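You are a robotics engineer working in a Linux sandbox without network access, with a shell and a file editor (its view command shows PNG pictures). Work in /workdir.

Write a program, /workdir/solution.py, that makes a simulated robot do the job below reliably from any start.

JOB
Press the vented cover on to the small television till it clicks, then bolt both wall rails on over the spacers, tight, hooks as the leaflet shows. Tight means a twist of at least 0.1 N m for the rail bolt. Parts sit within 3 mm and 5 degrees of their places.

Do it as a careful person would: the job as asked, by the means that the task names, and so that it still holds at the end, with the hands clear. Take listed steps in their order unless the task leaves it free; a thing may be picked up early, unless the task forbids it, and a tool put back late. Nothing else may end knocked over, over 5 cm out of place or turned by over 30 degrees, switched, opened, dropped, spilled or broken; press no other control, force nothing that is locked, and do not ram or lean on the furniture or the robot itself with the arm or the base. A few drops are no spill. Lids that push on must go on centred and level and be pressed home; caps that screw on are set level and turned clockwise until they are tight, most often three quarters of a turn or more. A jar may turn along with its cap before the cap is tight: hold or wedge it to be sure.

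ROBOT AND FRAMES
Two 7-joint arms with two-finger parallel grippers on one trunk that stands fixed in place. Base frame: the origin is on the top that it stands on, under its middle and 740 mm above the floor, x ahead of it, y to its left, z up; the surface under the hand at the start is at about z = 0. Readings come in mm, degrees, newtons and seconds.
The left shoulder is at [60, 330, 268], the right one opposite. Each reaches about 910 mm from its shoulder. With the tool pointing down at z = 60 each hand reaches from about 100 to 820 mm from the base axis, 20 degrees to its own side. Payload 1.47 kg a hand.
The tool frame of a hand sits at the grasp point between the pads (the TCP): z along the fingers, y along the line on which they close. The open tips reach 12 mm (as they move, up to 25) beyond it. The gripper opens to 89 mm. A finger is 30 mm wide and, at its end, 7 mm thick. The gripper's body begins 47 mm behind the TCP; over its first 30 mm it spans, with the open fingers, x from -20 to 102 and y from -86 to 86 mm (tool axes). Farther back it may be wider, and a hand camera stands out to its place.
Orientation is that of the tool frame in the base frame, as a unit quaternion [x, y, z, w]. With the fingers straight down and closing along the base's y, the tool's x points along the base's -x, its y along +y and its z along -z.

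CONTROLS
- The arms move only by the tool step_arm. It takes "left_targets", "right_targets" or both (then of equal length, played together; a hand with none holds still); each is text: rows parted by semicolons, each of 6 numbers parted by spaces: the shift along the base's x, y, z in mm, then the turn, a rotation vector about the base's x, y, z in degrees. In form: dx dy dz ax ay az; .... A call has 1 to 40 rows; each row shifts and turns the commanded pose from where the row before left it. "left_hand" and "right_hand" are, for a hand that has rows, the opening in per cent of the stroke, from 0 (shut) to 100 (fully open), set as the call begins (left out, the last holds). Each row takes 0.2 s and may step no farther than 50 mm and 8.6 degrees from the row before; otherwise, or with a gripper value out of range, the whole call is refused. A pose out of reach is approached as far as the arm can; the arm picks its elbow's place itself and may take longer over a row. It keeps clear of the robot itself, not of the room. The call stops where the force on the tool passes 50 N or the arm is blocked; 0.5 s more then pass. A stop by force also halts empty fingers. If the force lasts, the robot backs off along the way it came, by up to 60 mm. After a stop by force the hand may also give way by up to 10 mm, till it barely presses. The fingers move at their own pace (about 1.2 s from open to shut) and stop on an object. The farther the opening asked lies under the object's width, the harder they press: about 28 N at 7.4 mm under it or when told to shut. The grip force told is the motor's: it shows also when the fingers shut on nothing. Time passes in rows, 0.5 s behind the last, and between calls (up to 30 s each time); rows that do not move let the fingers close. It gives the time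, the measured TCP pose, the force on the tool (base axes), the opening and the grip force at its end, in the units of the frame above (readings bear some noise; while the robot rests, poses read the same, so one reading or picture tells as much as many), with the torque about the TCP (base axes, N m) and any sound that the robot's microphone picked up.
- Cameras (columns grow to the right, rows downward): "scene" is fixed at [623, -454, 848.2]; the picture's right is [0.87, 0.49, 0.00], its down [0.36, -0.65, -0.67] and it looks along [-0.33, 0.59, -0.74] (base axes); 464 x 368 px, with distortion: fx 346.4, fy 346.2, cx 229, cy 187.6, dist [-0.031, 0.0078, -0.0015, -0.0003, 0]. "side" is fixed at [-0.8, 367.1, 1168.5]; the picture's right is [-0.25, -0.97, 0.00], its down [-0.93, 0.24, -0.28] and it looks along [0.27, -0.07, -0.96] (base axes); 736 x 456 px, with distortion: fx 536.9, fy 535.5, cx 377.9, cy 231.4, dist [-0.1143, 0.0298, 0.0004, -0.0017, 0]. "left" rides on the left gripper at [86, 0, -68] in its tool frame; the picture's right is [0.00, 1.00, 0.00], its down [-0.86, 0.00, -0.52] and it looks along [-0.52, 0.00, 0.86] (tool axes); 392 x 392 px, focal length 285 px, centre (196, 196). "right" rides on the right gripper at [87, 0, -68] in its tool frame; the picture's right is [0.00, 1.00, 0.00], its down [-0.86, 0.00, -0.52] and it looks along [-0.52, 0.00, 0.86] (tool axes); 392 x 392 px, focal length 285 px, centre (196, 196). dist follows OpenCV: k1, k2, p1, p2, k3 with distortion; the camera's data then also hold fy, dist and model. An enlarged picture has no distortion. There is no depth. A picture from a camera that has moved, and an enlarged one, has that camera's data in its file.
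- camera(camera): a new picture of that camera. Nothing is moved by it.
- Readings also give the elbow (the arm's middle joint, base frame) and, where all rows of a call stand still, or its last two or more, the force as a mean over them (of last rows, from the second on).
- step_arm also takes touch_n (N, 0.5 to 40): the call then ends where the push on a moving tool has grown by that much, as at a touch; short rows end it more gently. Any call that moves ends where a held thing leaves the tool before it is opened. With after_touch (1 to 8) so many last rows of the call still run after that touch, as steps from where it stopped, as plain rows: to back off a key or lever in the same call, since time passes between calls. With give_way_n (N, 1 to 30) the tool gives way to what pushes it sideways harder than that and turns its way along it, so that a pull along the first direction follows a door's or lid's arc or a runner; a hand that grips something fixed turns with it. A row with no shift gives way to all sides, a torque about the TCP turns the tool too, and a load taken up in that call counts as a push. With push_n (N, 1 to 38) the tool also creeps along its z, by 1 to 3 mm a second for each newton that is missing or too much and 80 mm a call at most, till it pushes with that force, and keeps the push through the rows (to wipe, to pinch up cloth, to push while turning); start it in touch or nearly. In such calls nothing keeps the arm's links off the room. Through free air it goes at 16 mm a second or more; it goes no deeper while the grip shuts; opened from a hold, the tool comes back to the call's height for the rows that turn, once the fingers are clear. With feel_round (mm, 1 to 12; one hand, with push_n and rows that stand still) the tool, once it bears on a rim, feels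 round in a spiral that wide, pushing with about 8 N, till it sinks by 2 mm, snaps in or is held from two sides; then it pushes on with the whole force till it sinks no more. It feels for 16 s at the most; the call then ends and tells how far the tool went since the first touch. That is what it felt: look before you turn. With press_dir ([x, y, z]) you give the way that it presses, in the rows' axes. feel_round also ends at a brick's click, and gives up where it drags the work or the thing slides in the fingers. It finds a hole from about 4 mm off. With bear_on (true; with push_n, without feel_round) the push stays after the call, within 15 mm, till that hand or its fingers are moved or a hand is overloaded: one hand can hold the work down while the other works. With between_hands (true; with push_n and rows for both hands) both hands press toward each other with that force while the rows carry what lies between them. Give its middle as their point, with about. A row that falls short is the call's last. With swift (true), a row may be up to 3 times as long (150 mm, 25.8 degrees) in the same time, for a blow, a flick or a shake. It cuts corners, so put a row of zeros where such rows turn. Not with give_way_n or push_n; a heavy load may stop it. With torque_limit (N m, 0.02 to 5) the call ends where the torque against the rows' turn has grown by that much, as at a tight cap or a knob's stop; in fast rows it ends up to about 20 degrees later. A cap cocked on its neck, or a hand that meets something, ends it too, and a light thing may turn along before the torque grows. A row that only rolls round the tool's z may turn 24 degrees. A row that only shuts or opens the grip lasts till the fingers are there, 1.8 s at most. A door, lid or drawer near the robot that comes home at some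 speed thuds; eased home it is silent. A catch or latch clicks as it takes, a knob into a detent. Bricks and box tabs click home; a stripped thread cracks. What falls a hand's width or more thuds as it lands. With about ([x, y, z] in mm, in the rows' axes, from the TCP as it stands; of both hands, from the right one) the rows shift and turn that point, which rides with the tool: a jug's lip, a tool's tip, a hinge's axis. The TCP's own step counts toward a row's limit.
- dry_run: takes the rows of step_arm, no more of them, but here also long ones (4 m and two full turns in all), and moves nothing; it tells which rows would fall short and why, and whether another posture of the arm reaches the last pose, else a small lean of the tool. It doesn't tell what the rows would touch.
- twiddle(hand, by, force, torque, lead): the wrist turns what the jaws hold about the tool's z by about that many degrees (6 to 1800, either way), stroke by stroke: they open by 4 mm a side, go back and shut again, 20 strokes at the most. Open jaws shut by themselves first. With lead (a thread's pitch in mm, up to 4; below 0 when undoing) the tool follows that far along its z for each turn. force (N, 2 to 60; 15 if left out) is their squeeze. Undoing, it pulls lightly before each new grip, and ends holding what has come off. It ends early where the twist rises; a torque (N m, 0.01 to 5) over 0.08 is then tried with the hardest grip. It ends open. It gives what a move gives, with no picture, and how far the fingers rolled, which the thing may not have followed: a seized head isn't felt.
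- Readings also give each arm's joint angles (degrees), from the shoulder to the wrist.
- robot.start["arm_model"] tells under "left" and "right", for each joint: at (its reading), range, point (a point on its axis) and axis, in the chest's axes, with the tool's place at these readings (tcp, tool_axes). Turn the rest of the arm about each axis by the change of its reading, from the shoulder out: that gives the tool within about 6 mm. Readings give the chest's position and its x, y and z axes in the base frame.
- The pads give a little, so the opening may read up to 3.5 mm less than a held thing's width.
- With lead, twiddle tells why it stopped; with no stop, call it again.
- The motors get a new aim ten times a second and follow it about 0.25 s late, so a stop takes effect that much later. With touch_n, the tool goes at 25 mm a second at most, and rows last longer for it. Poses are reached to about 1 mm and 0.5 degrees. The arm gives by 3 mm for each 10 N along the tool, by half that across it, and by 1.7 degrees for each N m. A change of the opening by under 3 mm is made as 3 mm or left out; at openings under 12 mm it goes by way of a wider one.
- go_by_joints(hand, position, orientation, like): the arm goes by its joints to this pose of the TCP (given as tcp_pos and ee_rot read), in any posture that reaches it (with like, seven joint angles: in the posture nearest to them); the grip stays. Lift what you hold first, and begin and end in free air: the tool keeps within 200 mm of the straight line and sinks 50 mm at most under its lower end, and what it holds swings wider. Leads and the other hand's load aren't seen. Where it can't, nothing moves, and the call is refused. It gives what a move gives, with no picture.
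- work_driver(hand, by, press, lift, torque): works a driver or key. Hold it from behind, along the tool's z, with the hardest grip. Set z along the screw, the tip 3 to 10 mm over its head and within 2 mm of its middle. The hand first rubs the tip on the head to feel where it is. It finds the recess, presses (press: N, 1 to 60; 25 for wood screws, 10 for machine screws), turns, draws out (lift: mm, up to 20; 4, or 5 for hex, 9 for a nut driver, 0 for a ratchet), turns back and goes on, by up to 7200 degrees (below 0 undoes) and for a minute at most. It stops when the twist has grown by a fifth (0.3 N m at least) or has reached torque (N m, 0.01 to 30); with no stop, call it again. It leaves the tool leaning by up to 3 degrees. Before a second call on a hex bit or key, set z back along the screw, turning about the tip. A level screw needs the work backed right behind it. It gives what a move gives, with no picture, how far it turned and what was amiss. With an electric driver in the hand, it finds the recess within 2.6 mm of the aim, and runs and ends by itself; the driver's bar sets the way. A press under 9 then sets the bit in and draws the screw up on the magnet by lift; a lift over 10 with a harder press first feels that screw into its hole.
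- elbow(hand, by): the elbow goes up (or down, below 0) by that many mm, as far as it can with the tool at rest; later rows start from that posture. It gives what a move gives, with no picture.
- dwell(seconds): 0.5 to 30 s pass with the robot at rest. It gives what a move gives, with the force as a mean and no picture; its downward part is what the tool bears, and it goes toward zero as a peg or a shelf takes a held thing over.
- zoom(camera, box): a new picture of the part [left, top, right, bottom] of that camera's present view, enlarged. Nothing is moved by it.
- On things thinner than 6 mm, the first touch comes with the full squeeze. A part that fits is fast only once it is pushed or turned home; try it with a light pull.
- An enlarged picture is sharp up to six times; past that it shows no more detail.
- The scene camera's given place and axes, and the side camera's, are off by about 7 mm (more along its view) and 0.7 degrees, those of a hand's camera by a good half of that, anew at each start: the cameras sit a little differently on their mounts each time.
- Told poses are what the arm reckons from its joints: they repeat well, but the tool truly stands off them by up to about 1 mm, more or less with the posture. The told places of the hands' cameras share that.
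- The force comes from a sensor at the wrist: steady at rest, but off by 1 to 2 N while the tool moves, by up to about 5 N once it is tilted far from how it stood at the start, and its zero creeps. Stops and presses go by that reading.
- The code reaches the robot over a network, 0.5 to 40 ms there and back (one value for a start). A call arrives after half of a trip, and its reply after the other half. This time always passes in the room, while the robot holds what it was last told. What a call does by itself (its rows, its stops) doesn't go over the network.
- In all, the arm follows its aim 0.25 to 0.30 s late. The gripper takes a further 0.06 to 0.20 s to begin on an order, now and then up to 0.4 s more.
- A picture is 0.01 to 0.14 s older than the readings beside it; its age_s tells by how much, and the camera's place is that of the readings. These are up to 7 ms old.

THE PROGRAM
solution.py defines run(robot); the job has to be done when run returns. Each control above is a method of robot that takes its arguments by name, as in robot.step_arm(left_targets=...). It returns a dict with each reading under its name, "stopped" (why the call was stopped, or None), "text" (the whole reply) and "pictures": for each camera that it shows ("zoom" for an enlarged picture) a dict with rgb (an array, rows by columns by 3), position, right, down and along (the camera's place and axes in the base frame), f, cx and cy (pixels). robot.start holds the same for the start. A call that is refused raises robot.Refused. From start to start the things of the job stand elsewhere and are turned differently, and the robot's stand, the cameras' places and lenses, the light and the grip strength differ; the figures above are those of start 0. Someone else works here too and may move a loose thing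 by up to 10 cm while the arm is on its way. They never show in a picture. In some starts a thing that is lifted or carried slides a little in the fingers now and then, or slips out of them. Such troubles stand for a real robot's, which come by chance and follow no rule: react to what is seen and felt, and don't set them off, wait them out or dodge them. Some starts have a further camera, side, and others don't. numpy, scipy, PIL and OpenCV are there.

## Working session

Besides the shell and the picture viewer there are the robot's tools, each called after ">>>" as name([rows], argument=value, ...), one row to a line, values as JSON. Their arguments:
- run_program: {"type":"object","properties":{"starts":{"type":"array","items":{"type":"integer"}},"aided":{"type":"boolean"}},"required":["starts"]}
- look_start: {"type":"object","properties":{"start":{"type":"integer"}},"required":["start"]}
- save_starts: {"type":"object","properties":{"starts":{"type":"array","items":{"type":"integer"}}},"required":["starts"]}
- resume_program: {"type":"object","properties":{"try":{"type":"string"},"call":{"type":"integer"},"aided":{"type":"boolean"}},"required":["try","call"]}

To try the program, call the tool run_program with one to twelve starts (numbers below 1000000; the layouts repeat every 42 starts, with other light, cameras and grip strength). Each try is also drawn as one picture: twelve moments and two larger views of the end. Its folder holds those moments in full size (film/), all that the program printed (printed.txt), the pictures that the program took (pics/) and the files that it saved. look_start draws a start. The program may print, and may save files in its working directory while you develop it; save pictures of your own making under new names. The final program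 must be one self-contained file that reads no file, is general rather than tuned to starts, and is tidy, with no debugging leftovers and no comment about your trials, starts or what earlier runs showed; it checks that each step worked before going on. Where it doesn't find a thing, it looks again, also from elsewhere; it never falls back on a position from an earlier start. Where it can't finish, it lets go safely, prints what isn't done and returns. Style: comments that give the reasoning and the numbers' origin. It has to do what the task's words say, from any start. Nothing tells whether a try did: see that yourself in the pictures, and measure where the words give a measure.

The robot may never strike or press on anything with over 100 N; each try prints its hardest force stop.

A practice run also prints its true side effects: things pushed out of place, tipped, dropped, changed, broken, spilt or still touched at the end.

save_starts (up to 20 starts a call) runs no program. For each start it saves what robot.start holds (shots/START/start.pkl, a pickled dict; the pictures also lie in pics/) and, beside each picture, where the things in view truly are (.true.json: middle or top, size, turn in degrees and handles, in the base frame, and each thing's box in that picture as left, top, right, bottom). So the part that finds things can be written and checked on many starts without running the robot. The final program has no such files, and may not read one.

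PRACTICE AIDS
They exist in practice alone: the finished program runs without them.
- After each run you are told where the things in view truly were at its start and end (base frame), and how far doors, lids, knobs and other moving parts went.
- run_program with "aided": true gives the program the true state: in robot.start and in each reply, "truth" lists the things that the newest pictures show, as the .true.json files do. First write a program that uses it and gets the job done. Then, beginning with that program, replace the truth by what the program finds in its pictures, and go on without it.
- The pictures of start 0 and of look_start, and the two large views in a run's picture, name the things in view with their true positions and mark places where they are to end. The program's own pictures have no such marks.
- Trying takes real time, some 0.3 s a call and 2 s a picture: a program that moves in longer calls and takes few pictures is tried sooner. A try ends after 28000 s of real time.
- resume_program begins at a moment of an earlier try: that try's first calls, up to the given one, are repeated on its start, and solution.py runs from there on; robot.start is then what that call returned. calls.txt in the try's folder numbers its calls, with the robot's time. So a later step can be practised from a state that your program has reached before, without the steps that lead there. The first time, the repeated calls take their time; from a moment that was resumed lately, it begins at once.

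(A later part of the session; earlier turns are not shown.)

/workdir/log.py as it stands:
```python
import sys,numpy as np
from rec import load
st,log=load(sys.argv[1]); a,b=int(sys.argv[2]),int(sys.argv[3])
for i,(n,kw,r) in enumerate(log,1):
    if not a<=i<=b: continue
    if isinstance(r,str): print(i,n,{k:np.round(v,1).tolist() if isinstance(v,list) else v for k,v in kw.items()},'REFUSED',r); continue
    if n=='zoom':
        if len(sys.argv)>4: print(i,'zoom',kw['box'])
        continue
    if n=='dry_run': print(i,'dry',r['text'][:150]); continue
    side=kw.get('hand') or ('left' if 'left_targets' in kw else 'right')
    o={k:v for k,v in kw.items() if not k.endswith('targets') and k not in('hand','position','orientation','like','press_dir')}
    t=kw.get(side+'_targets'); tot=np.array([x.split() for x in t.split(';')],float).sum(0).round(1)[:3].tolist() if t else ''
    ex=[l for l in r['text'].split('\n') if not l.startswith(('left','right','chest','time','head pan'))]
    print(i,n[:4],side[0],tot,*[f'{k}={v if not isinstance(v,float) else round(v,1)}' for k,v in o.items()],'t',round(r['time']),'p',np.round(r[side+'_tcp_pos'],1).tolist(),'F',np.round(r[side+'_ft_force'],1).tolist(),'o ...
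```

>>> run_program(starts=[359,360,361,362,363,364,365,366,367,368,369,370])

```text
start 359: the program ran to its end; ended at 697 s after 495 calls; force stops 0; side effects: none; picture: runs/054_start359/film.png
truly, at the start (base frame, mm): rail spacer middle [365.0, 583.0, 7.0], turned -2.0 degrees; rail spacer middle [355.0, 499.0, 7.0], turned -40.0 degrees; rail spacer middle [304.0, 489.0, 7.0], turned 1.0 degrees; rail spacer middle [134.0, 268.0, 7.0], turned -28.0 degrees; short wall rail middle [421.0, -252.0, 13.0], turned -3.0 degrees; short wall rail middle [265.0, -293.0, 13.0], turned 73.0 degrees; vented cover middle [106.0, 578.0, 19.0], turned 105.0 degrees; rail bolt middle [173.0, -73.0, 13.0], turned -107.0 degrees; rail bolt middle [58.0, -49.0, 13.0], turned 14.0 degrees; rail bolt middle [122.0, -146.0, 13.0], turned 55.0 degrees; rail bolt middle [440.0, -118.0, 13.0], turned 6.0 degrees; electric cross screwdriver middle [531.0, -126.0, 159.0], turned -121.0 degrees; way bar (green end pushed in: it drives in; red: o middle [527.0, -123.0, 108.0], slid to 5.0 (shut -5.0, open 5.0); electric cross screwdriver shaft middle [531.0, -126.0, 55.0], turned to 0.0 degrees (shut 0.0, open 360.0); tool block middle [532.0, -126.0, 35.0], turned -121.0 degrees; leaflet middle [631.0, 210.0, 133.0], turned -90.0 degrees
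truly, at the end (base frame, mm): rail spacer middle [300.0, 160.0, 62.0], turned -107.0 degrees; rail spacer middle [400.0, 159.0, 62.0], turned -85.0 degrees; rail spacer middle [301.0, 260.0, 62.0], turned 31.0 degrees; short wall rail middle [350.0, 160.0, 82.0], turned -90.0 degrees; short wall rail middle [350.0, 260.0, 82.0], turned -90.0 degrees; vented cover middle [350.0, 210.0, 56.0], turned -90.0 degrees
truly, parts that move: way bar (green end pushed in: it drives in; red: o slides from -5 (shut) to 5 (open) mm: 5 at the start, 5 to 5 on the way, 5 at the end; electric cross screwdriver shaft turns from 0 (shut) to 360 (open) degrees: 0 at the start, -8949.6 to 0 on the way, -8949.6 at the end
189 TROUBLE fit_spacer (3,) a spacer had first to be moved to a free spot
227 TROUBLE fit_rail (2, 3) the rail slipped out of the fingers
406 TROUBLE fit_bolt (3,) a bolt had first to be moved to a free spot
Done: the cover is on and both rails are bolted tight.
calls 495 cpu 46

start 360: the program ran to its end; ended at 541 s after 392 calls; force stops 0; side effects: none; picture: runs/054_start360/film.png
truly, at the start (base frame, mm): rail spacer middle [388.0, 563.0, 7.0], turned 20.0 degrees; rail spacer middle [289.0, 717.0, 7.0], turned 137.0 degrees; rail spacer middle [383.0, 485.0, 7.0], turned -127.0 degrees; rail spacer middle [385.0, 432.0, 7.0], turned 9.0 degrees; short wall rail middle [285.0, -134.0, 13.0], turned -88.0 degrees; short wall rail middle [270.0, -205.0, 13.0], turned 87.0 degrees; vented cover middle [143.0, 500.0, 19.0], turned 93.0 degrees; rail bolt middle [101.0, -122.0, 13.0], turned -171.0 degrees; rail bolt middle [97.0, -188.0, 13.0], turned 120.0 degrees; rail bolt middle [272.0, -352.0, 13.0], turned -30.0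 degrees; rail bolt middle [197.0, -323.0, 13.0], turned -50.0 degrees; electric cross screwdriver middle [506.0, -166.0, 159.0], turned -112.0 degrees; way bar (green end pushed in: it drives in; red: o middle [502.0, -165.0, 108.0], slid to 5.0 (shut -5.0, open 5.0); leaflet middle [581.0, 160.0, 133.0], turned -90.0 degrees; electric cross screwdriver shaft middle [507.0, -167.0, 55.0], turned to 0.0 degrees (shut 0.0, open 360.0); tool block middle [507.0, -167.0, 35.0], turned -112.0 degrees
truly, at the end (base frame, mm): rail spacer middle [351.0, 110.0, 62.0], turned -99.0 degrees; rail spacer middle [251.0, 110.0, 62.0], turned -14.0 degrees; rail spacer middle [250.0, 210.0, 62.0], turned 172.0 degrees; rail spacer middle [350.0, 210.0, 62.0], turned 9.0 degrees; short wall rail middle [300.0, 210.0, 82.0], turned -90.0 degrees; short wall rail middle [300.0, 110.0, 82.0], turned -90.0 degrees; vented cover middle [300.0, 160.0, 56.0], turned -90.0 degrees; rail bolt middle [350.0, 210.0, 62.0], turned 37.0 degrees; rail bolt middle [250.0, 210.0, 62.0], turned -29.0 degrees; rail bolt middle [250.0, 110.0, 62.0], turned -103.0 degrees; rail bolt middle [350.0, 110.0, 62.0], turned -126.0 degrees; coin middle [120.0, 942.0, 209.0], turned -90.0 degrees
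truly, parts that move: way bar (green end pushed in: it drives in; red: o slides from -5 (shut) to 5 (open) mm: 5 at the start, 5 to 5 on the way, 5 at the end; electric cross screwdriver shaft turns from 0 (shut) to 360 (open) degrees: 0 at the start, -7681 to 0 on the way, -7681 at the end
Done: the cover is on and both rails are bolted tight.
calls 392 cpu 32

start 361: the program ran to its end; ended at 579 s after 430 calls; force stops 0; side effects: none; picture: runs/054_start361/film.png
truly, at the start (base frame, mm): rail spacer middle [424.0, 220.0, 7.0], turned -119.0 degrees; rail spacer middle [397.0, 142.0, 7.0], turned 156.0 degrees; short wall rail middle [69.0, -595.0, 13.0], turned -72.0 degrees; short wall rail middle [285.0, -473.0, 13.0], turned -91.0 degrees; vented cover middle [241.0, 215.0, 19.0], turned -79.0 degrees; rail bolt middle [275.0, -411.0, 13.0], turned 20.0 degrees; rail bolt middle [462.0, -571.0, 13.0], turned 44.0 degrees; rail bolt middle [210.0, -645.0, 13.0], turned 97.0 degrees; leaflet middle [581.0, -140.0, 133.0], turned -90.0 degrees; cross screwdriver middle [502.0, 224.0, 15.0], turned -88.0 degrees; small television middle [307.0, -140.0, 33.0], turned -90.0 degrees
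truly, at the end (base frame, mm): rail spacer middle [249.0, -190.0, 62.0], turned -164.0 degrees; rail spacer middle [350.0, -191.0, 62.0], turned 96.0 degrees; short wall rail middle [300.0, -190.0, 82.0], turned -90.0 degrees; short wall rail middle [301.0, -90.0, 82.0], turned -90.0 degrees; vented cover middle [300.0, -140.0, 56.0], turned -90.0 degrees; coin middle [70.0, 652.0, 209.0], turned -90.0 degrees
truly, parts that move: way bar (green end pushed in: it drives in; red: o slides from -5 (shut) to 5 (open) mm: 5 at the start, 5 to 5 on the way, 5 at the end; electric cross screwdriver shaft turns from 0 (shut) to 360 (open) degrees: 0 at the start, -7680.3 to 0 on the way, -7680.3 at the end
Done: the cover is on and both rails are bolted tight.
calls 430 cpu 41

start 362: the program ran to its end; ended at 640 s after 469 calls; force stops 0; side effects: none; picture: runs/054_start362/film.png
truly, at the start (base frame, mm): rail spacer middle [433.0, 377.0, 7.0], turned -143.0 degrees; rail spacer middle [448.0, 279.0, 7.0], turned 154.0 degrees; rail spacer middle [474.0, 483.0, 7.0], turned 35.0 degrees; rail spacer middle [93.0, 121.0, 7.0], turned 95.0 degrees; short wall rail middle [295.0, -286.0, 13.0], turned -84.0 degrees; short wall rail middle [451.0, -467.0, 13.0], turned 28.0 degrees; vented cover middle [294.0, 391.0, 19.0], turned -93.0 degrees; rail bolt middle [228.0, -454.0, 13.0], turned -39.0 degrees; rail bolt middle [319.0, -508.0, 13.0], turned -76.0 degrees; rail bolt middle [181.0, -409.0, 13.0], turned -167.0 degrees; rail bolt middle [287.0, -370.0, 13.0], turned -131.0 degrees; small television middle [357.0, 10.0, 33.0], turned -90.0 degrees; leaflet middle [623.0, 17.0, 133.0], turned -90.0 degrees; electric cross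 screwdriver middle [604.0, -311.0, 159.0], turned -67.0 degrees; cross screwdriver middle [602.0, 383.0, 15.0], turned -72.0 degrees; way bar (green end pushed in: it drives in; red: o middle [600.0, -313.0, 108.0], slid to 5.0 (shut -5.0, open 5.0)
truly, at the end (base frame, mm): rail spacer middle [301.0, 60.0, 62.0], turned 142.0 degrees; rail spacer middle [300.0, -40.0, 62.0], turned 109.0 degrees; rail spacer middle [400.0, 60.0, 62.0], turned -84.0 degrees; rail spacer middle [400.0, -40.0, 62.0], turned 110.0 degrees; short wall rail middle [351.0, 59.0, 82.0], turned -90.0 degrees; short wall rail middle [350.0, -40.0, 82.0], turned -90.0 degrees; vented cover middle [350.0, 10.0, 56.0], turned -90.0 degrees; rail bolt middle [400.0, -40.0, 62.0], turned -95.0 degrees; rail bolt middle [300.0, -40.0, 62.0], turned 0.0 degrees; rail bolt middle [300.0, 60.0, 62.0], turned 132.0 degrees; rail bolt middle [400.0, 60.0, 62.0], turned -74.0 degrees; coin middle [170.0, 792.0, 209.0], turned -90.0 degrees
truly, parts that move: way bar (green end pushed in: it drives in; red: o slides from -5 (shut) to 5 (open) mm: 5 at the start, 5 to 5 on the way, 5 at the end; electric cross screwdriver shaft turns from 0 (shut) to 360 (open) degrees: 0 at the start, -7642 to 0 on the way, -7642 at the end
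333 TROUBLE fit_bolt (2,) the right arm was stopped: stopped (right hand): the held thing left the tool; the commanded pose is now the measured one
389 TROUBLE fit_bolt (3,) a bolt had first to be moved to a free spot
Done: the cover is on and both rails are bolted tight.
calls 469 cpu 43

start 363: the program ran to its end; ended at 580 s after 412 calls; force stops 0; side effects: none; picture: runs/054_start363/film.png
truly, at the start (base frame, mm): rail spacer middle [364.0, 415.0, 7.0], turned 23.0 degrees; rail spacer middle [312.0, 419.0, 7.0], turned 47.0 degrees; rail spacer middle [176.0, 304.0, 7.0], turned 9.0 degrees; rail spacer middle [465.0, 462.0, 7.0], turned -85.0 degrees; short wall rail middle [151.0, -209.0, 13.0], turned -103.0 degrees; short wall rail middle [296.0, -405.0, 13.0], turned 118.0 degrees; vented cover middle [239.0, 542.0, 19.0], turned -175.0 degrees; rail bolt middle [313.0, -244.0, 13.0], turned -108.0 degrees; rail bolt middle [484.0, -232.0, 13.0], turned -104.0 degrees; rail bolt middle [520.0, -160.0, 13.0], turned 46.0 degrees; electric cross screwdriver middle [549.0, -249.0, 159.0], turned -92.0 degrees; way bar (green end pushed in: it drives in; red: o middle [545.0, -249.0, 108.0], slid to 5.0 (shut -5.0, open 5.0); small television middle [357.0, 110.0, 33.0], turned -90.0 degrees; leaflet middle [631.0, 110.0, 133.0], turned -90.0 degrees; electric cross screwdriver shaft middle [550.0, -249.0, 55.0], turned to 0.0 degrees (shut 0.0, open 360.0); tool block middle [551.0, -249.0, 35.0], turned -92.0 degrees
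truly, at the end (base frame, mm): rail spacer middle [400.0, 59.0, 62.0], turned -45.0 degrees; rail spacer middle [300.0, 160.0, 62.0], turned 3.0 degrees; rail spacer middle [400.0, 160.0, 62.0], turned 8.0 degrees; rail spacer middle [300.0, 60.0, 62.0], turned -146.0 degrees; short wall rail middle [350.0, 159.0, 82.0], turned -90.0 degrees; short wall rail middle [351.0, 59.0, 82.0], turned -90.0 degrees; vented cover middle [350.0, 110.0, 56.0], turned -90.0 degrees; coin middle [170.0, 892.0, 209.0], turned -90.0 degrees; coin middle [120.0, 902.0, 209.0], turned -90.0 degrees
truly, parts that move: way bar (green end pushed in: it drives in; red: o slides from -5 (shut) to 5 (open) mm: 5 at the start, 5 to 5 on the way, 5 at the end; electric cross screwdriver shaft turns from 0 (shut) to 360 (open) degrees: 0 at the start, -7693.2 to 0 on the way, -7693.2 at the end
Done: the cover is on and both rails are bolted tight.
calls 412 cpu 38

start 364: the program ran to its end; ended at 578 s after 420 calls; force stops 0; side effects: none; picture: runs/054_start364/film.png
truly, at the start (base frame, mm): rail spacer middle [607.0, 555.0, 7.0], turned -40.0 degrees; rail spacer middle [490.0, 463.0, 7.0], turned 10.0 degrees; rail spacer middle [97.0, 205.0, 7.0], turned 134.0 degrees; rail spacer middle [402.0, 378.0, 7.0], turned 74.0 degrees; short wall rail middle [96.0, -19.0, 13.0], turned -178.0 degrees; short wall rail middle [255.0, -260.0, 13.0], turned 92.0 degrees; vented cover middle [207.0, 498.0, 19.0], turned 37.0 degrees; rail bolt middle [445.0, -206.0, 13.0], turned 99.0 degrees; rail bolt middle [361.0, -216.0, 13.0], turned -62.0 degrees; rail bolt middle [278.0, -169.0, 13.0], turned 75.0 degrees; rail bolt middle [410.0, -198.0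, 13.0], turned -97.0 degrees; electric cross screwdriver middle [556.0, -246.0, 159.0], turned -89.0 degrees; small television middle [357.0, 110.0, 33.0], turned -90.0 degrees; cross screwdriver middle [559.0, 489.0, 15.0], turned -91.0 degrees; way bar (green end pushed in: it drives in; red: o middle [551.0, -246.0, 108.0], slid to 5.0 (shut -5.0, open 5.0); leaflet middle [631.0, 110.0, 133.0], turned -90.0 degrees
truly, at the end (base frame, mm): rail spacer middle [300.0, 60.0, 62.0], turned -129.0 degrees; rail spacer middle [300.0, 161.0, 62.0], turned -36.0 degrees; rail spacer middle [399.0, 60.0, 62.0], turned 90.0 degrees; short wall rail middle [350.0, 60.0, 82.0], turned -90.0 degrees; short wall rail middle [350.0, 162.0, 82.0], turned -90.0 degrees; vented cover middle [350.0, 110.0, 56.0], turned -90.0 degrees
truly, parts that move: way bar (green end pushed in: it drives in; red: o slides from -5 (shut) to 5 (open) mm: 5 at the start, 5 to 5 on the way, 5 at the end; electric cross screwdriver shaft turns from 0 (shut) to 360 (open) degrees: 0 at the start, -7665.4 to 0 on the way, -7665.4 at the end
239 TROUBLE fit_rail (0, 1) the rail slipped out of the fingers
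Done: the cover is on and both rails are bolted tight.
calls 420 cpu 42

start 365: the program ran to its end; ended at 563 s after 409 calls; force stops 0; side effects: none; picture: runs/054_start365/film.png
truly, at the start (base frame, mm): rail spacer middle [295.0, 497.0, 7.0], turned 128.0 degrees; rail spacer middle [479.0, 673.0, 7.0], turned 31.0 degrees; rail spacer middle [249.0, 439.0, 7.0], turned -10.0 degrees; rail spacer middle [266.0, 543.0, 7.0], turned -80.0 degrees; short wall rail middle [180.0, -119.0, 13.0], turned -99.0 degrees; short wall rail middle [262.0, -193.0, 13.0], turned 91.0 degrees; vented cover middle [106.0, 528.0, 19.0], turned -175.0 degrees; rail bolt middle [401.0, -204.0, 13.0], turned -26.0 degrees; rail bolt middle [75.0, -227.0, 13.0], turned 44.0 degrees; rail bolt middle [402.0, -261.0, 13.0], turned 49.0 degrees; coin middle [120.0, 942.0, 209.0], turned -90.0 degrees; electric cross screwdriver middle [494.0, -151.0, 159.0], turned -91.0 degrees; coin middle [70.0, 952.0, 209.0], turned -90.0 degrees; way bar (green end pushed in: it drives in; red: o middle [489.0, -151.0, 108.0], slid to 5.0 (shut -5.0, open 5.0); leaflet middle [581.0, 160.0, 133.0], turned -90.0 degrees; job card middle [-70.0, 982.0, 208.0], turned 0.0 degrees
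truly, at the end (base frame, mm): rail spacer middle [251.0, 210.0, 62.0], turned 68.0 degrees; rail spacer middle [251.0, 110.0, 62.0], turned -105.0 degrees; rail spacer middle [351.0, 210.0, 62.0], turned -10.0 degrees; rail spacer middle [350.0, 110.0, 62.0], turned 160.0 degrees; short wall rail middle [301.0, 210.0, 82.0], turned -90.0 degrees; short wall rail middle [301.0, 110.0, 82.0], turned -90.0 degrees; vented cover middle [301.0, 160.0, 56.0], turned -90.0 degrees; coin middle [120.0, 942.0, 209.0], turned -90.0 degrees
truly, parts that move: way bar (green end pushed in: it drives in; red: o slides from -5 (shut) to 5 (open) mm: 5 at the start, 5 to 5 on the way, 5 at the end; electric cross screwdriver shaft turns from 0 (shut) to 360 (open) degrees: 0 at the start, -7672.9 to 0 on the way, -7672.9 at the end
295 TROUBLE fit_bolt (2,) the hand has no room at the bolt
Done: the cover is on and both rails are bolted tight.
calls 409 cpu 33

start 366: the program ran to its end; ended at 574 s after 411 calls; force stops 0; side effects: none; picture: runs/054_start366/film.png
truly, at the start (base frame, mm): rail spacer middle [419.0, 634.0, 7.0], turned 128.0 degrees; rail spacer middle [406.0, 731.0, 7.0], turned -121.0 degrees; rail spacer middle [415.0, 488.0, 7.0], turned 27.0 degrees; rail spacer middle [435.0, 541.0, 7.0], turned -87.0 degrees; short wall rail middle [296.0, -86.0, 13.0], turned -89.0 degrees; short wall rail middle [126.0, -153.0, 13.0], turned -160.0 degrees; vented cover middle [216.0, 637.0, 19.0], turned 99.0 degrees; rail bolt middle [268.0, -299.0, 13.0], turned 116.0 degrees; rail bolt middle [422.0, -67.0, 13.0], turned -10.0 degrees; rail bolt middle [342.0, -150.0, 13.0], turned -11.0 degrees; rail bolt middle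 [116.0, 102.0, 13.0], turned 135.0 degrees; electric cross screwdriver middle [477.0, -190.0, 159.0], turned -57.0 degrees; way bar (green end pushed in: it drives in; red: o middle [473.0, -192.0, 108.0], slid to 5.0 (shut -5.0, open 5.0); electric cross screwdriver shaft middle [478.0, -189.0, 55.0], turned to 0.0 degrees (shut 0.0, open 360.0); tool block middle [478.0, -189.0, 35.0], turned -57.0 degrees; leaflet middle [631.0, 210.0, 133.0], turned -90.0 degrees
truly, at the end (base frame, mm): rail spacer middle [401.0, 159.0, 62.0], turned 53.0 degrees; rail spacer middle [400.0, 260.0, 62.0], turned -18.0 degrees; rail spacer middle [300.0, 260.0, 62.0], turned -147.0 degrees; short wall rail middle [349.0, 260.0, 82.0], turned -90.0 degrees; short wall rail middle [351.0, 159.0, 82.0], turned -91.0 degrees; vented cover middle [350.0, 210.0, 56.0], turned -90.0 degrees; rail bolt middle [300.0, 160.0, 62.0], turned 23.0 degrees
truly, parts that move: way bar (green end pushed in: it drives in; red: o slides from -5 (shut) to 5 (open) mm: 5 at the start, 5 to 5 on the way, 5 at the end; electric cross screwdriver shaft turns from 0 (shut) to 360 (open) degrees: 0 at the start, -7612.6 to 0 on the way, -7612.6 at the end
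Done: the cover is on and both rails are bolted tight.
calls 411 cpu 39

start 367: the program ran to its end; ended at 578 s after 425 calls; force stops 0; side effects: none; picture: runs/054_start367/film.png
truly, at the start (base frame, mm): rail spacer middle [419.0, 725.0, 7.0], turned -71.0 degrees; rail spacer middle [350.0, 602.0, 7.0], turned 47.0 degrees; rail spacer middle [360.0, 562.0, 7.0], turned 38.0 degrees; rail spacer middle [372.0, 517.0, 7.0], turned -63.0 degrees; short wall rail middle [364.0, -93.0, 13.0], turned -88.0 degrees; short wall rail middle [429.0, -309.0, 13.0], turned 65.0 degrees; vented cover middle [175.0, 580.0, 19.0], turned -4.0 degrees; rail bolt middle [177.0, 16.0, 13.0], turned -158.0 degrees; rail bolt middle [178.0, -149.0, 13.0], turned -66.0 degrees; rail bolt middle [157.0, -57.0, 13.0], turned -62.0 degrees; rail bolt middle [394.0, -143.0, 13.0], turned -116.0 degrees; coin middle [120.0, 1002.0, 209.0], turned -90.0 degrees; coin middle [170.0, 992.0, 209.0], turned -90.0 degrees; electric cross screwdriver middle [606.0, -121.0, 159.0], turned -102.0 degrees; job card middle [-20.0, 1032.0, 208.0], turned 0.0 degrees; way bar (green end pushed in: it drives in; red: o middle [602.0, -120.0, 108.0], slid to 5.0 (shut -5.0, open 5.0)
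truly, at the end (base frame, mm): rail spacer middle [300.0, 159.0, 62.0], turned -145.0 degrees; rail spacer middle [400.0, 160.0, 62.0], turned 64.0 degrees; rail spacer middle [300.0, 260.0, 62.0], turned 23.0 degrees; rail spacer middle [401.0, 260.0, 62.0], turned -93.0 degrees; short wall rail middle [350.0, 260.0, 82.0], turned -90.0 degrees; short wall rail middle [350.0, 160.0, 82.0], turned -90.0 degrees; vented cover middle [350.0, 210.0, 56.0], turned -90.0 degrees
truly, parts that move: way bar (green end pushed in: it drives in; red: o slides from -5 (shut) to 5 (open) mm: 5 at the start, 5 to 5 on the way, 5 at the end; electric cross screwdriver shaft turns from 0 (shut) to 360 (open) degrees: 0 at the start, -7679.6 to 0 on the way, -7679.6 at the end
Done: the cover is on and both rails are bolted tight.
calls 425 cpu 51

start 368: the program ran to its end; ended at 553 s after 404 calls; force stops 0; side effects: none; picture: runs/054_start368/film.png
truly, at the start (base frame, mm): rail spacer middle [367.0, 527.0, 7.0], turned -120.0 degrees; rail spacer middle [139.0, 236.0, 7.0], turned 13.0 degrees; rail spacer middle [418.0, 346.0, 7.0], turned -170.0 degrees; short wall rail middle [333.0, -267.0, 13.0], turned -89.0 degrees; short wall rail middle [299.0, -352.0, 13.0], turned 89.0 degrees; vented cover middle [300.0, 361.0, 19.0], turned -87.0 degrees; rail bolt middle [295.0, -476.0, 13.0], turned -111.0 degrees; rail bolt middle [188.0, -278.0, 13.0], turned -99.0 degrees; rail bolt middle [325.0, -471.0, 13.0], turned 167.0 degrees; rail bolt middle [171.0, -474.0, 13.0], turned -152.0 degrees; small television middle [357.0, 10.0, 33.0], turned -90.0 degrees; electric cross screwdriver middle [508.0, -355.0, 159.0], turned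 -73.0 degrees; leaflet middle [625.0, 22.0, 133.0], turned -90.0 degrees; cross screwdriver middle [538.0, 396.0, 15.0], turned -77.0 degrees; electric cross screwdriver shaft middle [508.0, -355.0, 55.0], turned to 0.0 degrees (shut 0.0, open 360.0); tool block middle [509.0, -355.0, 35.0], turned -73.0 degrees
truly, at the end (base frame, mm): rail spacer middle [301.0, -40.0, 62.0], turned 135.0 degrees; rail spacer middle [401.0, 60.0, 62.0], turned 58.0 degrees; rail spacer middle [400.0, -41.0, 62.0], turned 145.0 degrees; short wall rail middle [350.0, -41.0, 82.0], turned -90.0 degrees; short wall rail middle [350.0, 60.0, 82.0], turned -90.0 degrees; vented cover middle [350.0, 10.0, 56.0], turned -90.0 degrees; rail bolt middle [400.0, -40.0, 62.0], turned -115.0 degrees; rail bolt middle [400.0, 60.0, 62.0], turned 172.0 degrees; rail bolt middle [300.0, -40.0, 62.0], turned -119.0 degrees; rail bolt middle [300.0, 60.0, 62.0], turned 179.0 degrees; coin middle [170.0, 792.0, 209.0], turned -90.0 degrees; coin middle [120.0, 802.0, 209.0], turned -90.0 degrees
truly, parts that move: electric cross screwdriver shaft turns from 0 (shut) to 360 (open) degrees: 0 at the start, -7575.8 to 0 on the way, -7575.8 at the end; way bar (green end pushed in: it drives in; red: o slides from -5 (shut) to 5 (open) mm: 5 at the start, 5 to 5 on the way, 5 at the end
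Done: the cover is on and both rails are bolted tight.
calls 404 cpu 34

start 369: the program ran to its end; ended at 570 s after 425 calls; force stops 0; side effects: none; picture: runs/054_start369/film.png
truly, at the start (base frame, mm): rail spacer middle [447.0, 201.0, 7.0], turned -123.0 degrees; rail spacer middle [415.0, 109.0, 7.0], turned -19.0 degrees; rail spacer middle [401.0, 267.0, 7.0], turned 109.0 degrees; rail spacer middle [173.0, -30.0, 7.0], turned -81.0 degrees; short wall rail middle [311.0, -480.0, 13.0], turned 101.0 degrees; short wall rail middle [336.0, -562.0, 13.0], turned 89.0 degrees; vented cover middle [225.0, 164.0, 19.0], turned 31.0 degrees; rail bolt middle [518.0, -659.0, 13.0], turned -32.0 degrees; rail bolt middle [394.0, -671.0, 13.0], turned -57.0 degrees; rail bolt middle [179.0, -445.0, 13.0], turned -21.0 degrees; rail bolt middle [161.0, -611.0, 13.0], turned -76.0 degrees; small television middle [357.0, -190.0, 33.0], turned -90.0 degrees; leaflet middle [628.0, -218.0, 133.0], turned -91.0 degrees; cross screwdriver middle [525.0, 206.0, 15.0], turned -83.0 degrees
truly, at the end (base frame, mm): rail spacer middle [300.0, -240.0, 62.0], turned 148.0 degrees; rail spacer middle [400.0, -241.0, 62.0], turned -80.0 degrees; rail spacer middle [299.0, -140.0, 62.0], turned 117.0 degrees; rail spacer middle [400.0, -140.0, 62.0], turned -157.0 degrees; short wall rail middle [351.0, -240.0, 82.0], turned -90.0 degrees; short wall rail middle [350.0, -140.0, 82.0], turned -90.0 degrees; vented cover middle [350.0, -190.0, 56.0], turned -90.0 degrees
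truly, parts that move: way bar (green end pushed in: it drives in; red: o slides from -5 (shut) to 5 (open) mm: 5 at the start, 5 to 5 on the way, 5 at the end; electric cross screwdriver shaft turns from 0 (shut) to 360 (open) degrees: 0 at the start, -7709.9 to 0 on the way, -7709.9 at the end
Done: the cover is on and both rails are bolted tight.
calls 425 cpu 38

start 370: the program ran to its end; ended at 618 s after 441 calls; force stops 0; side effects: none; picture: runs/054_start370/film.png
truly, at the start (base frame, mm): rail spacer middle [391.0, 642.0, 7.0], turned 163.0 degrees; rail spacer middle [560.0, 369.0, 7.0], turned -94.0 degrees; rail spacer middle [443.0, 478.0, 7.0], turned 47.0 degrees; rail spacer middle [165.0, 240.0, 7.0], turned -138.0 degrees; short wall rail middle [296.0, -180.0, 13.0], turned -91.0 degrees; short wall rail middle [396.0, -417.0, 13.0], turned 89.0 degrees; vented cover middle [213.0, 469.0, 19.0], turned -163.0 degrees; rail bolt middle [115.0, -233.0, 13.0], turned -72.0 degrees; rail bolt middle [228.0, -359.0, 13.0], turned -162.0 degrees; rail bolt middle [152.0, -200.0, 13.0], turned 11.0 degrees; rail bolt middle [163.0, -239.0, 13.0], turned -54.0 degrees; leaflet middle [631.0, 110.0, 133.0], turned -90.0 degrees; small television middle [357.0, 110.0, 33.0], turned -90.0 degrees; cross screwdriver middle [499.0, 491.0, 15.0], turned -84.0 degrees; electric cross screwdriver middle [549.0, -208.0, 159.0], turned -101.0 degrees; way bar (green end pushed in: it drives in; red: o middle [544.0, -207.0, 108.0], slid to 5.0 (shut -5.0, open 5.0)
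truly, at the end (base frame, mm): rail spacer middle [400.0, 59.0, 62.0], turned 73.0 degrees; rail spacer middle [301.0, 60.0, 62.0], turned -139.0 degrees; rail spacer middle [300.0, 160.0, 62.0], turned 1.0 degrees; rail spacer middle [401.0, 160.0, 62.0], turned -138.0 degrees; short wall rail middle [352.0, 160.0, 82.0], turned -90.0 degrees; short wall rail middle [350.0, 60.0, 82.0], turned -90.0 degrees; vented cover middle [351.0, 110.0, 56.0], turned -90.0 degrees; coin middle [170.0, 892.0, 209.0], turned -90.0 degrees; coin middle [120.0, 902.0, 209.0], turned -90.0 degrees
truly, parts that move: way bar (green end pushed in: it drives in; red: o slides from -5 (shut) to 5 (open) mm: 5 at the start, 5 to 5 on the way, 5 at the end; electric cross screwdriver shaft turns from 0 (shut) to 360 (open) degrees: 0 at the start, -7588.9 to 0 on the way, -7588.9 at the end
247 TROUBLE fit_rail (0, 1) the rail slipped out of the fingers
Done: the cover is on and both rails are bolted tight.
calls 441 cpu 42
```

```bash
cd /workdir && for d in runs/053* runs/054*; do echo -n "${d:5} "; grep ' drive ' $d/notes.txt | awk '{printf "%s/%s ", $4, ($0 ~ /twist has grown/ ? "T":"-")}'; echo; done; grep -E ' drive | mark . bolt' runs/054_start359/notes.txt | tail -8 | cut -c1-200; ls runs/054_start359/film; python3 -c "
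from PIL import Image; print(Image.open('runs/054_start359/film.png').size)"
```

```text
053_start347 3.2/T 3.4/T 3.2/T 3.3/T 
053_start348 3.4/T 3.4/T 3.3/T 3.4/T 
053_start349 1.9/T 2.2/T 2.0/T 2.2/T 
053_start350 3.3/T 3.4/T 3.4/T 3.2/T 
053_start351 3.3/T 3.4/T 3.5/T 3.5/T 
053_start352 3.3/T 3.0/T 3.2/T 3.5/T 
053_start353 3.1/T 3.4/T 3.5/T 3.8/T 
053_start354 3.3/T 3.3/T 4.0/T 4.2/T 
053_start355 3.3/T 2.9/T 2.9/T 2.7/T 
053_start356 3.0/T 3.1/T 3.4/T 3.7/T 
053_start357 -0.0/T 3.4/T 3.4/T 3.2/T 
053_start358 3.5/T 3.5/T 3.6/T 3.4/T 
054_start359 3.3/T -1.4/T 1.7/T 1.8/T 
054_start360 3.3/T 3.3/T 3.3/T 3.2/T 
054_start361 3.1/T 2.9/T 3.2/T 3.5/T 
054_start362 3.1/T 3.3/T 3.2/T 3.4/T 
054_start363 3.3/T 3.2/T 4.1/T 4.1/T 
054_start364 3.2/T 3.6/T 3.5/T 3.6/T 
054_start365 3.1/T 3.1/T 3.5/T 3.6/T 
054_start366 3.0/T 3.3/T 3.2/T 3.1/T 
054_start367 3.0/T 3.3/T 3.0/T 3.2/T 
054_start368 3.4/T 3.1/T 3.3/T 3.4/T 
054_start369 3.2/T 3.4/T 3.6/T 3.6/T 
054_start370 3.2/T 3.2/T 3.1/T 3.1/T 
450 mark 0 bolt [ 0.5 -0.6]
452 drive 0.0 3.3 [-0.4 -0.2] [-0.11 -0.05  0.11] ['heard: click', 'stopped: the twist has grown']
458 mark 1 bolt [0.5 0.1]
460 drive 0.0 -1.4 [ 0.5 -1.2] [-0.09 -0.06  0.07] ['heard: click', 'stopped: the twist has grown']
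466 mark 2 bolt [-0.2 -0.5]
469 drive 0.0 1.7 [ 1.1 -1.5] [-0.09 -0.04  0.11] ['heard: click', 'stopped: the twist has grown']
475 mark 3 bolt [0.2 0.1]
478 drive 0.0 1.8 [ 1.2 -1.3] [-0.01 -0.03  0.12] ['heard: click', 'stopped: the twist has grown']
00_0s.png
01_22s.png
02_62s.png
03_90s.png
04_129s.png
05_162s.png
06_235s.png
07_293s.png
08_408s.png
09_503s.png
10_655s.png
11_697s.png
(1280, 1000)
```

View /workdir/runs/054_start359/film.png

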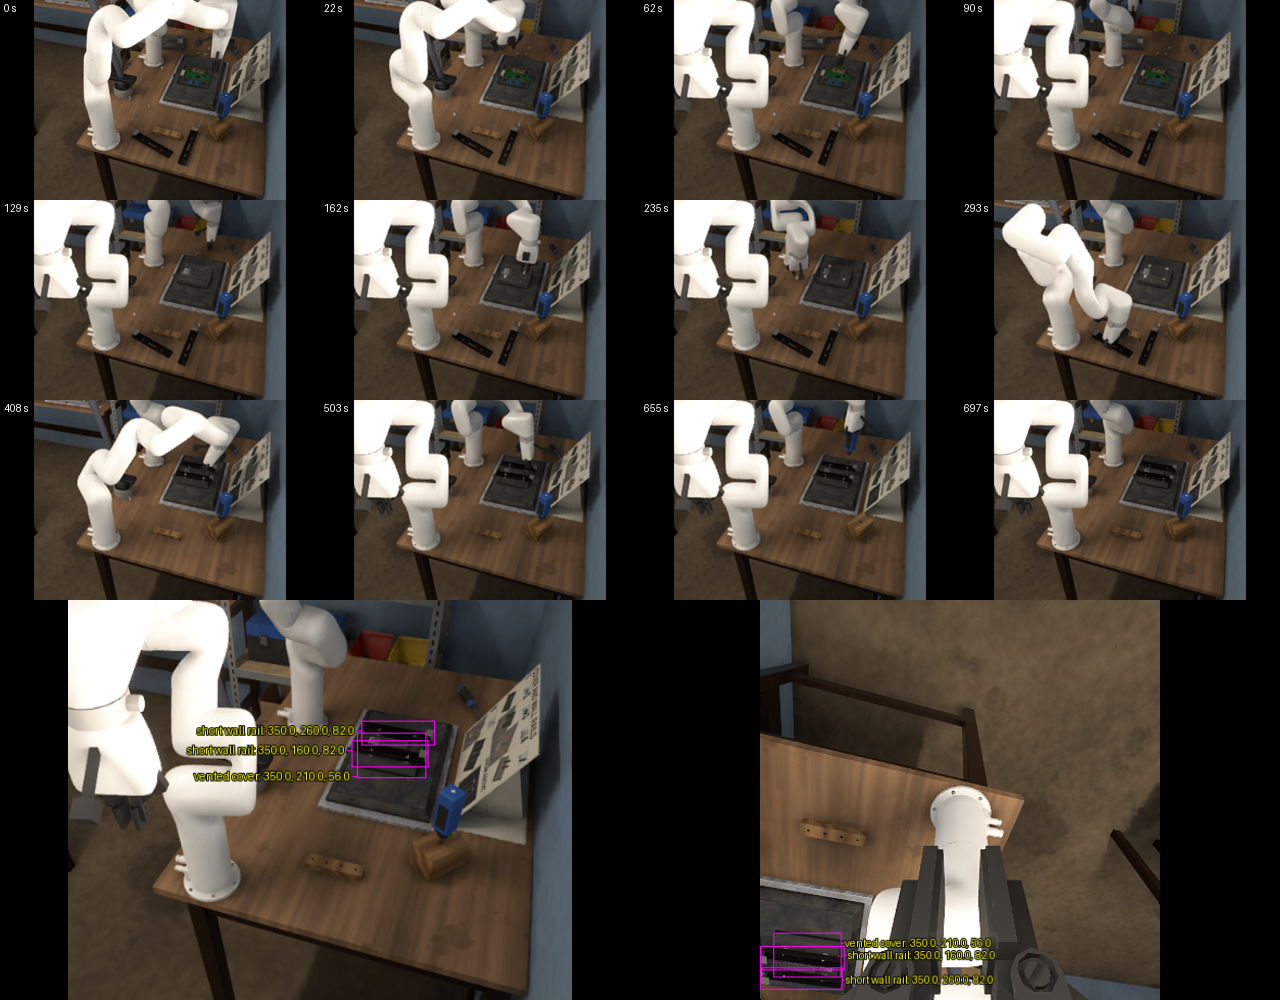

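```bash
cd /workdir && sed -n '/^44[0-9]/,$p' runs/054_start359/notes.txt | cut -c1-150; python3 log.py runs/054_start359 451 470 | cut -c1-220; grep -B4 -A3 ' drive 0.0 -0.0' runs/053_start357/notes.txt | cut -c1-150; tail -3 runs/054_start359/calls.txt; cat src/x_twist.py
```

```text
443 grip driver left 42.2 [ 0.2 -0.3 -0.5] 0
444 in hand driver 0 [-0.5  0.   0. ] 0.0 1.0
446 in hand driver 1 [0.  0.  0.2] 0.0 1.0
449 in hand driver 1 [0.  0.  0.2] 0.0 1.0
450   ring 0.85 2.16
450 mark 0 bolt [ 0.5 -0.6]
452 drive 0.0 3.3 [-0.4 -0.2] [-0.11 -0.05  0.11] ['heard: click', 'stopped: the twist has grown']
455 in hand driver 1 [0.  0.  0.5] 0.0 1.0
457 in hand driver 1 [-0.   0.   0.5] 0.0 1.0
458   ring 0.85 2.27
458 mark 1 bolt [0.5 0.1]
460 drive 0.0 -1.4 [ 0.5 -1.2] [-0.09 -0.06  0.07] ['heard: click', 'stopped: the twist has grown']
463 in hand driver 1 [ 0.  0. -3.] 0.0 1.0
465 in hand driver 1 [-0. -0. -0.] 0.0 1.0
466   ring 0.85 2.16
466 mark 2 bolt [-0.2 -0.5]
469 drive 0.0 1.7 [ 1.1 -1.5] [-0.09 -0.04  0.11] ['heard: click', 'stopped: the twist has grown']
472 in hand driver 1 [-0.  -0.   0.1] 0.0 1.0
474 in hand driver 1 [0.  0.  0.1] 0.0 1.0
475   ring 0.88 2.06
475 mark 3 bolt [0.2 0.1]
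478 drive 0.0 1.8 [ 1.2 -1.3] [-0.01 -0.03  0.12] ['heard: click', 'stopped: the twist has grown']
481 in hand driver 1 [0.  0.  0.4] 0.0 1.0
484 in hand driver 1 [0.  0.  0.3] 0.0 1.0
485   ring 0.7 1.18
485 hole [ 0.7 -1.4  0. ]
491 home 1.2595597469388338
451 step l [0.5, -0.6, -24.0] t 531 p [299.6, 159.9, 266.8] F [0.0, 0.3, -3.5] o 42.2
452 work l  by=3600 press=12 lift=4 t 556 p [300.4, 160.8, 252.9] F [0.0, 0.3, -6.0] o 42.2 heard: click turned: 0.0 stopped: the twist has grown
453 step l [0.0, 0.0, 7.0] t 558 p [300.4, 160.6, 261.1] F [-0.1, 0.2, -3.7] o 42.2
454 step l [0.0, 0.0, 30.0] t 560 p [300.2, 160.7, 291.0] F [-0.1, 0.2, -3.5] o 42.2
456 go_b l  t 562 p [398.4, 160.0, 291.3] F [0.1, 0.2, -3.7] o 42.2
459 step l [0.5, 0.1, -24.0] t 564 p [399.6, 159.5, 267.0] F [0.1, 0.5, -3.3] o 42.2
460 work l  by=3600 press=12 lift=4 t 588 p [400.0, 160.9, 257.6] F [0.3, 0.2, -5.7] o 42.2 heard: click turned: 0.0 stopped: the twist has grown
461 step l [-0.0, 0.1, 7.0] t 591 p [400.6, 160.9, 265.2] F [0.0, 0.3, -3.5] o 42.2
462 step l [0.0, 0.0, 30.0] t 593 p [400.0, 161.0, 295.6] F [-0.1, 0.4, -3.7] o 42.2
464 go_b l  t 594 p [299.3, 260.3, 294.4] F [0.1, 0.4, -3.5] o 42.2
467 step l [-0.2, -0.5, -24.0] t 595 p [299.1, 259.4, 270.8] F [0.2, 0.3, -3.2] o 42.2
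468 step l [0.5, 0.4, -0.4] t 596 p [300.3, 259.6, 270.0] F [0.1, 0.5, -3.5] o 42.2
469 work l  by=3600 press=12 lift=4 t 619 p [300.0, 259.7, 257.5] F [0.3, 0.4, -5.8] o 42.2 heard: click turned: 0.0 stopped: the twist has grown
470 step l [-0.0, 0.1, 7.0] t 622 p [299.9, 259.3, 265.3] F [-0.2, 0.3, -3.4] o 42.2
399 in hand driver 1 [ 0.  -0.  -0.1] 0.0 1.0
401 in hand driver 1 [ 0.   0.  -0.1] 0.0 1.0
402   ring 0.95 1.96
402 mark 0 bolt [ 0.6 -0.2]
404 drive 0.0 -0.0 [-0.9 -0.8] [ 0.   -0.03  0.1 ] ['heard: click', 'stopped: the twist has grown']
407 in hand driver 1 [ 0.   0.  -3.4] 0.0 1.0
409 in hand driver 1 [ 0.  0. -0.] 0.0 1.0
410   ring 0.88 1.93
493 691.4 s step_arm
494 694.0 s go_by_joints
495 696.8 s go_by_joints
import numpy as np
def run(robot):
    def bolts():
        T=robot.camera(camera='right')['truth']; T=T['things'] if isinstance(T,dict) else T
        return [t.get('yaw') for t in T if t['name']=='rail bolt' and t['centre'][2]<65]
    def show(tag,r):
        print(tag,round(r['right_wrist_torque'][2],3),round(r['right_ft_force'][2],1),np.round(r['right_joint angles'][6],1),bolts(),[l[:12] for l in r['text'].split('\n') if l.startswith(('heard','stopped'))])
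    show('start',robot.start)
    z='0 0 0 0 0 0'
    show('press',robot.step_arm(right_targets=f'0 0 -2 0 0 0;0 0 -2 0 0 0;0 0 -2 0 0 0;{z};{z}'))
    for k in range(26):
        show('ccw',robot.step_arm(right_targets=f'0 0 0 0 0 1;0 0 0 0 0 1;{z};{z}'))
```

```bash
cd /workdir && python3 final.py && cp solution.py final_1440.py && cp -r src src_bak_1440 && md5sum solution.py
```

```text
[] 2228 lines
d29d5c69649e9044b9831005c74c8efe  solution.py
```

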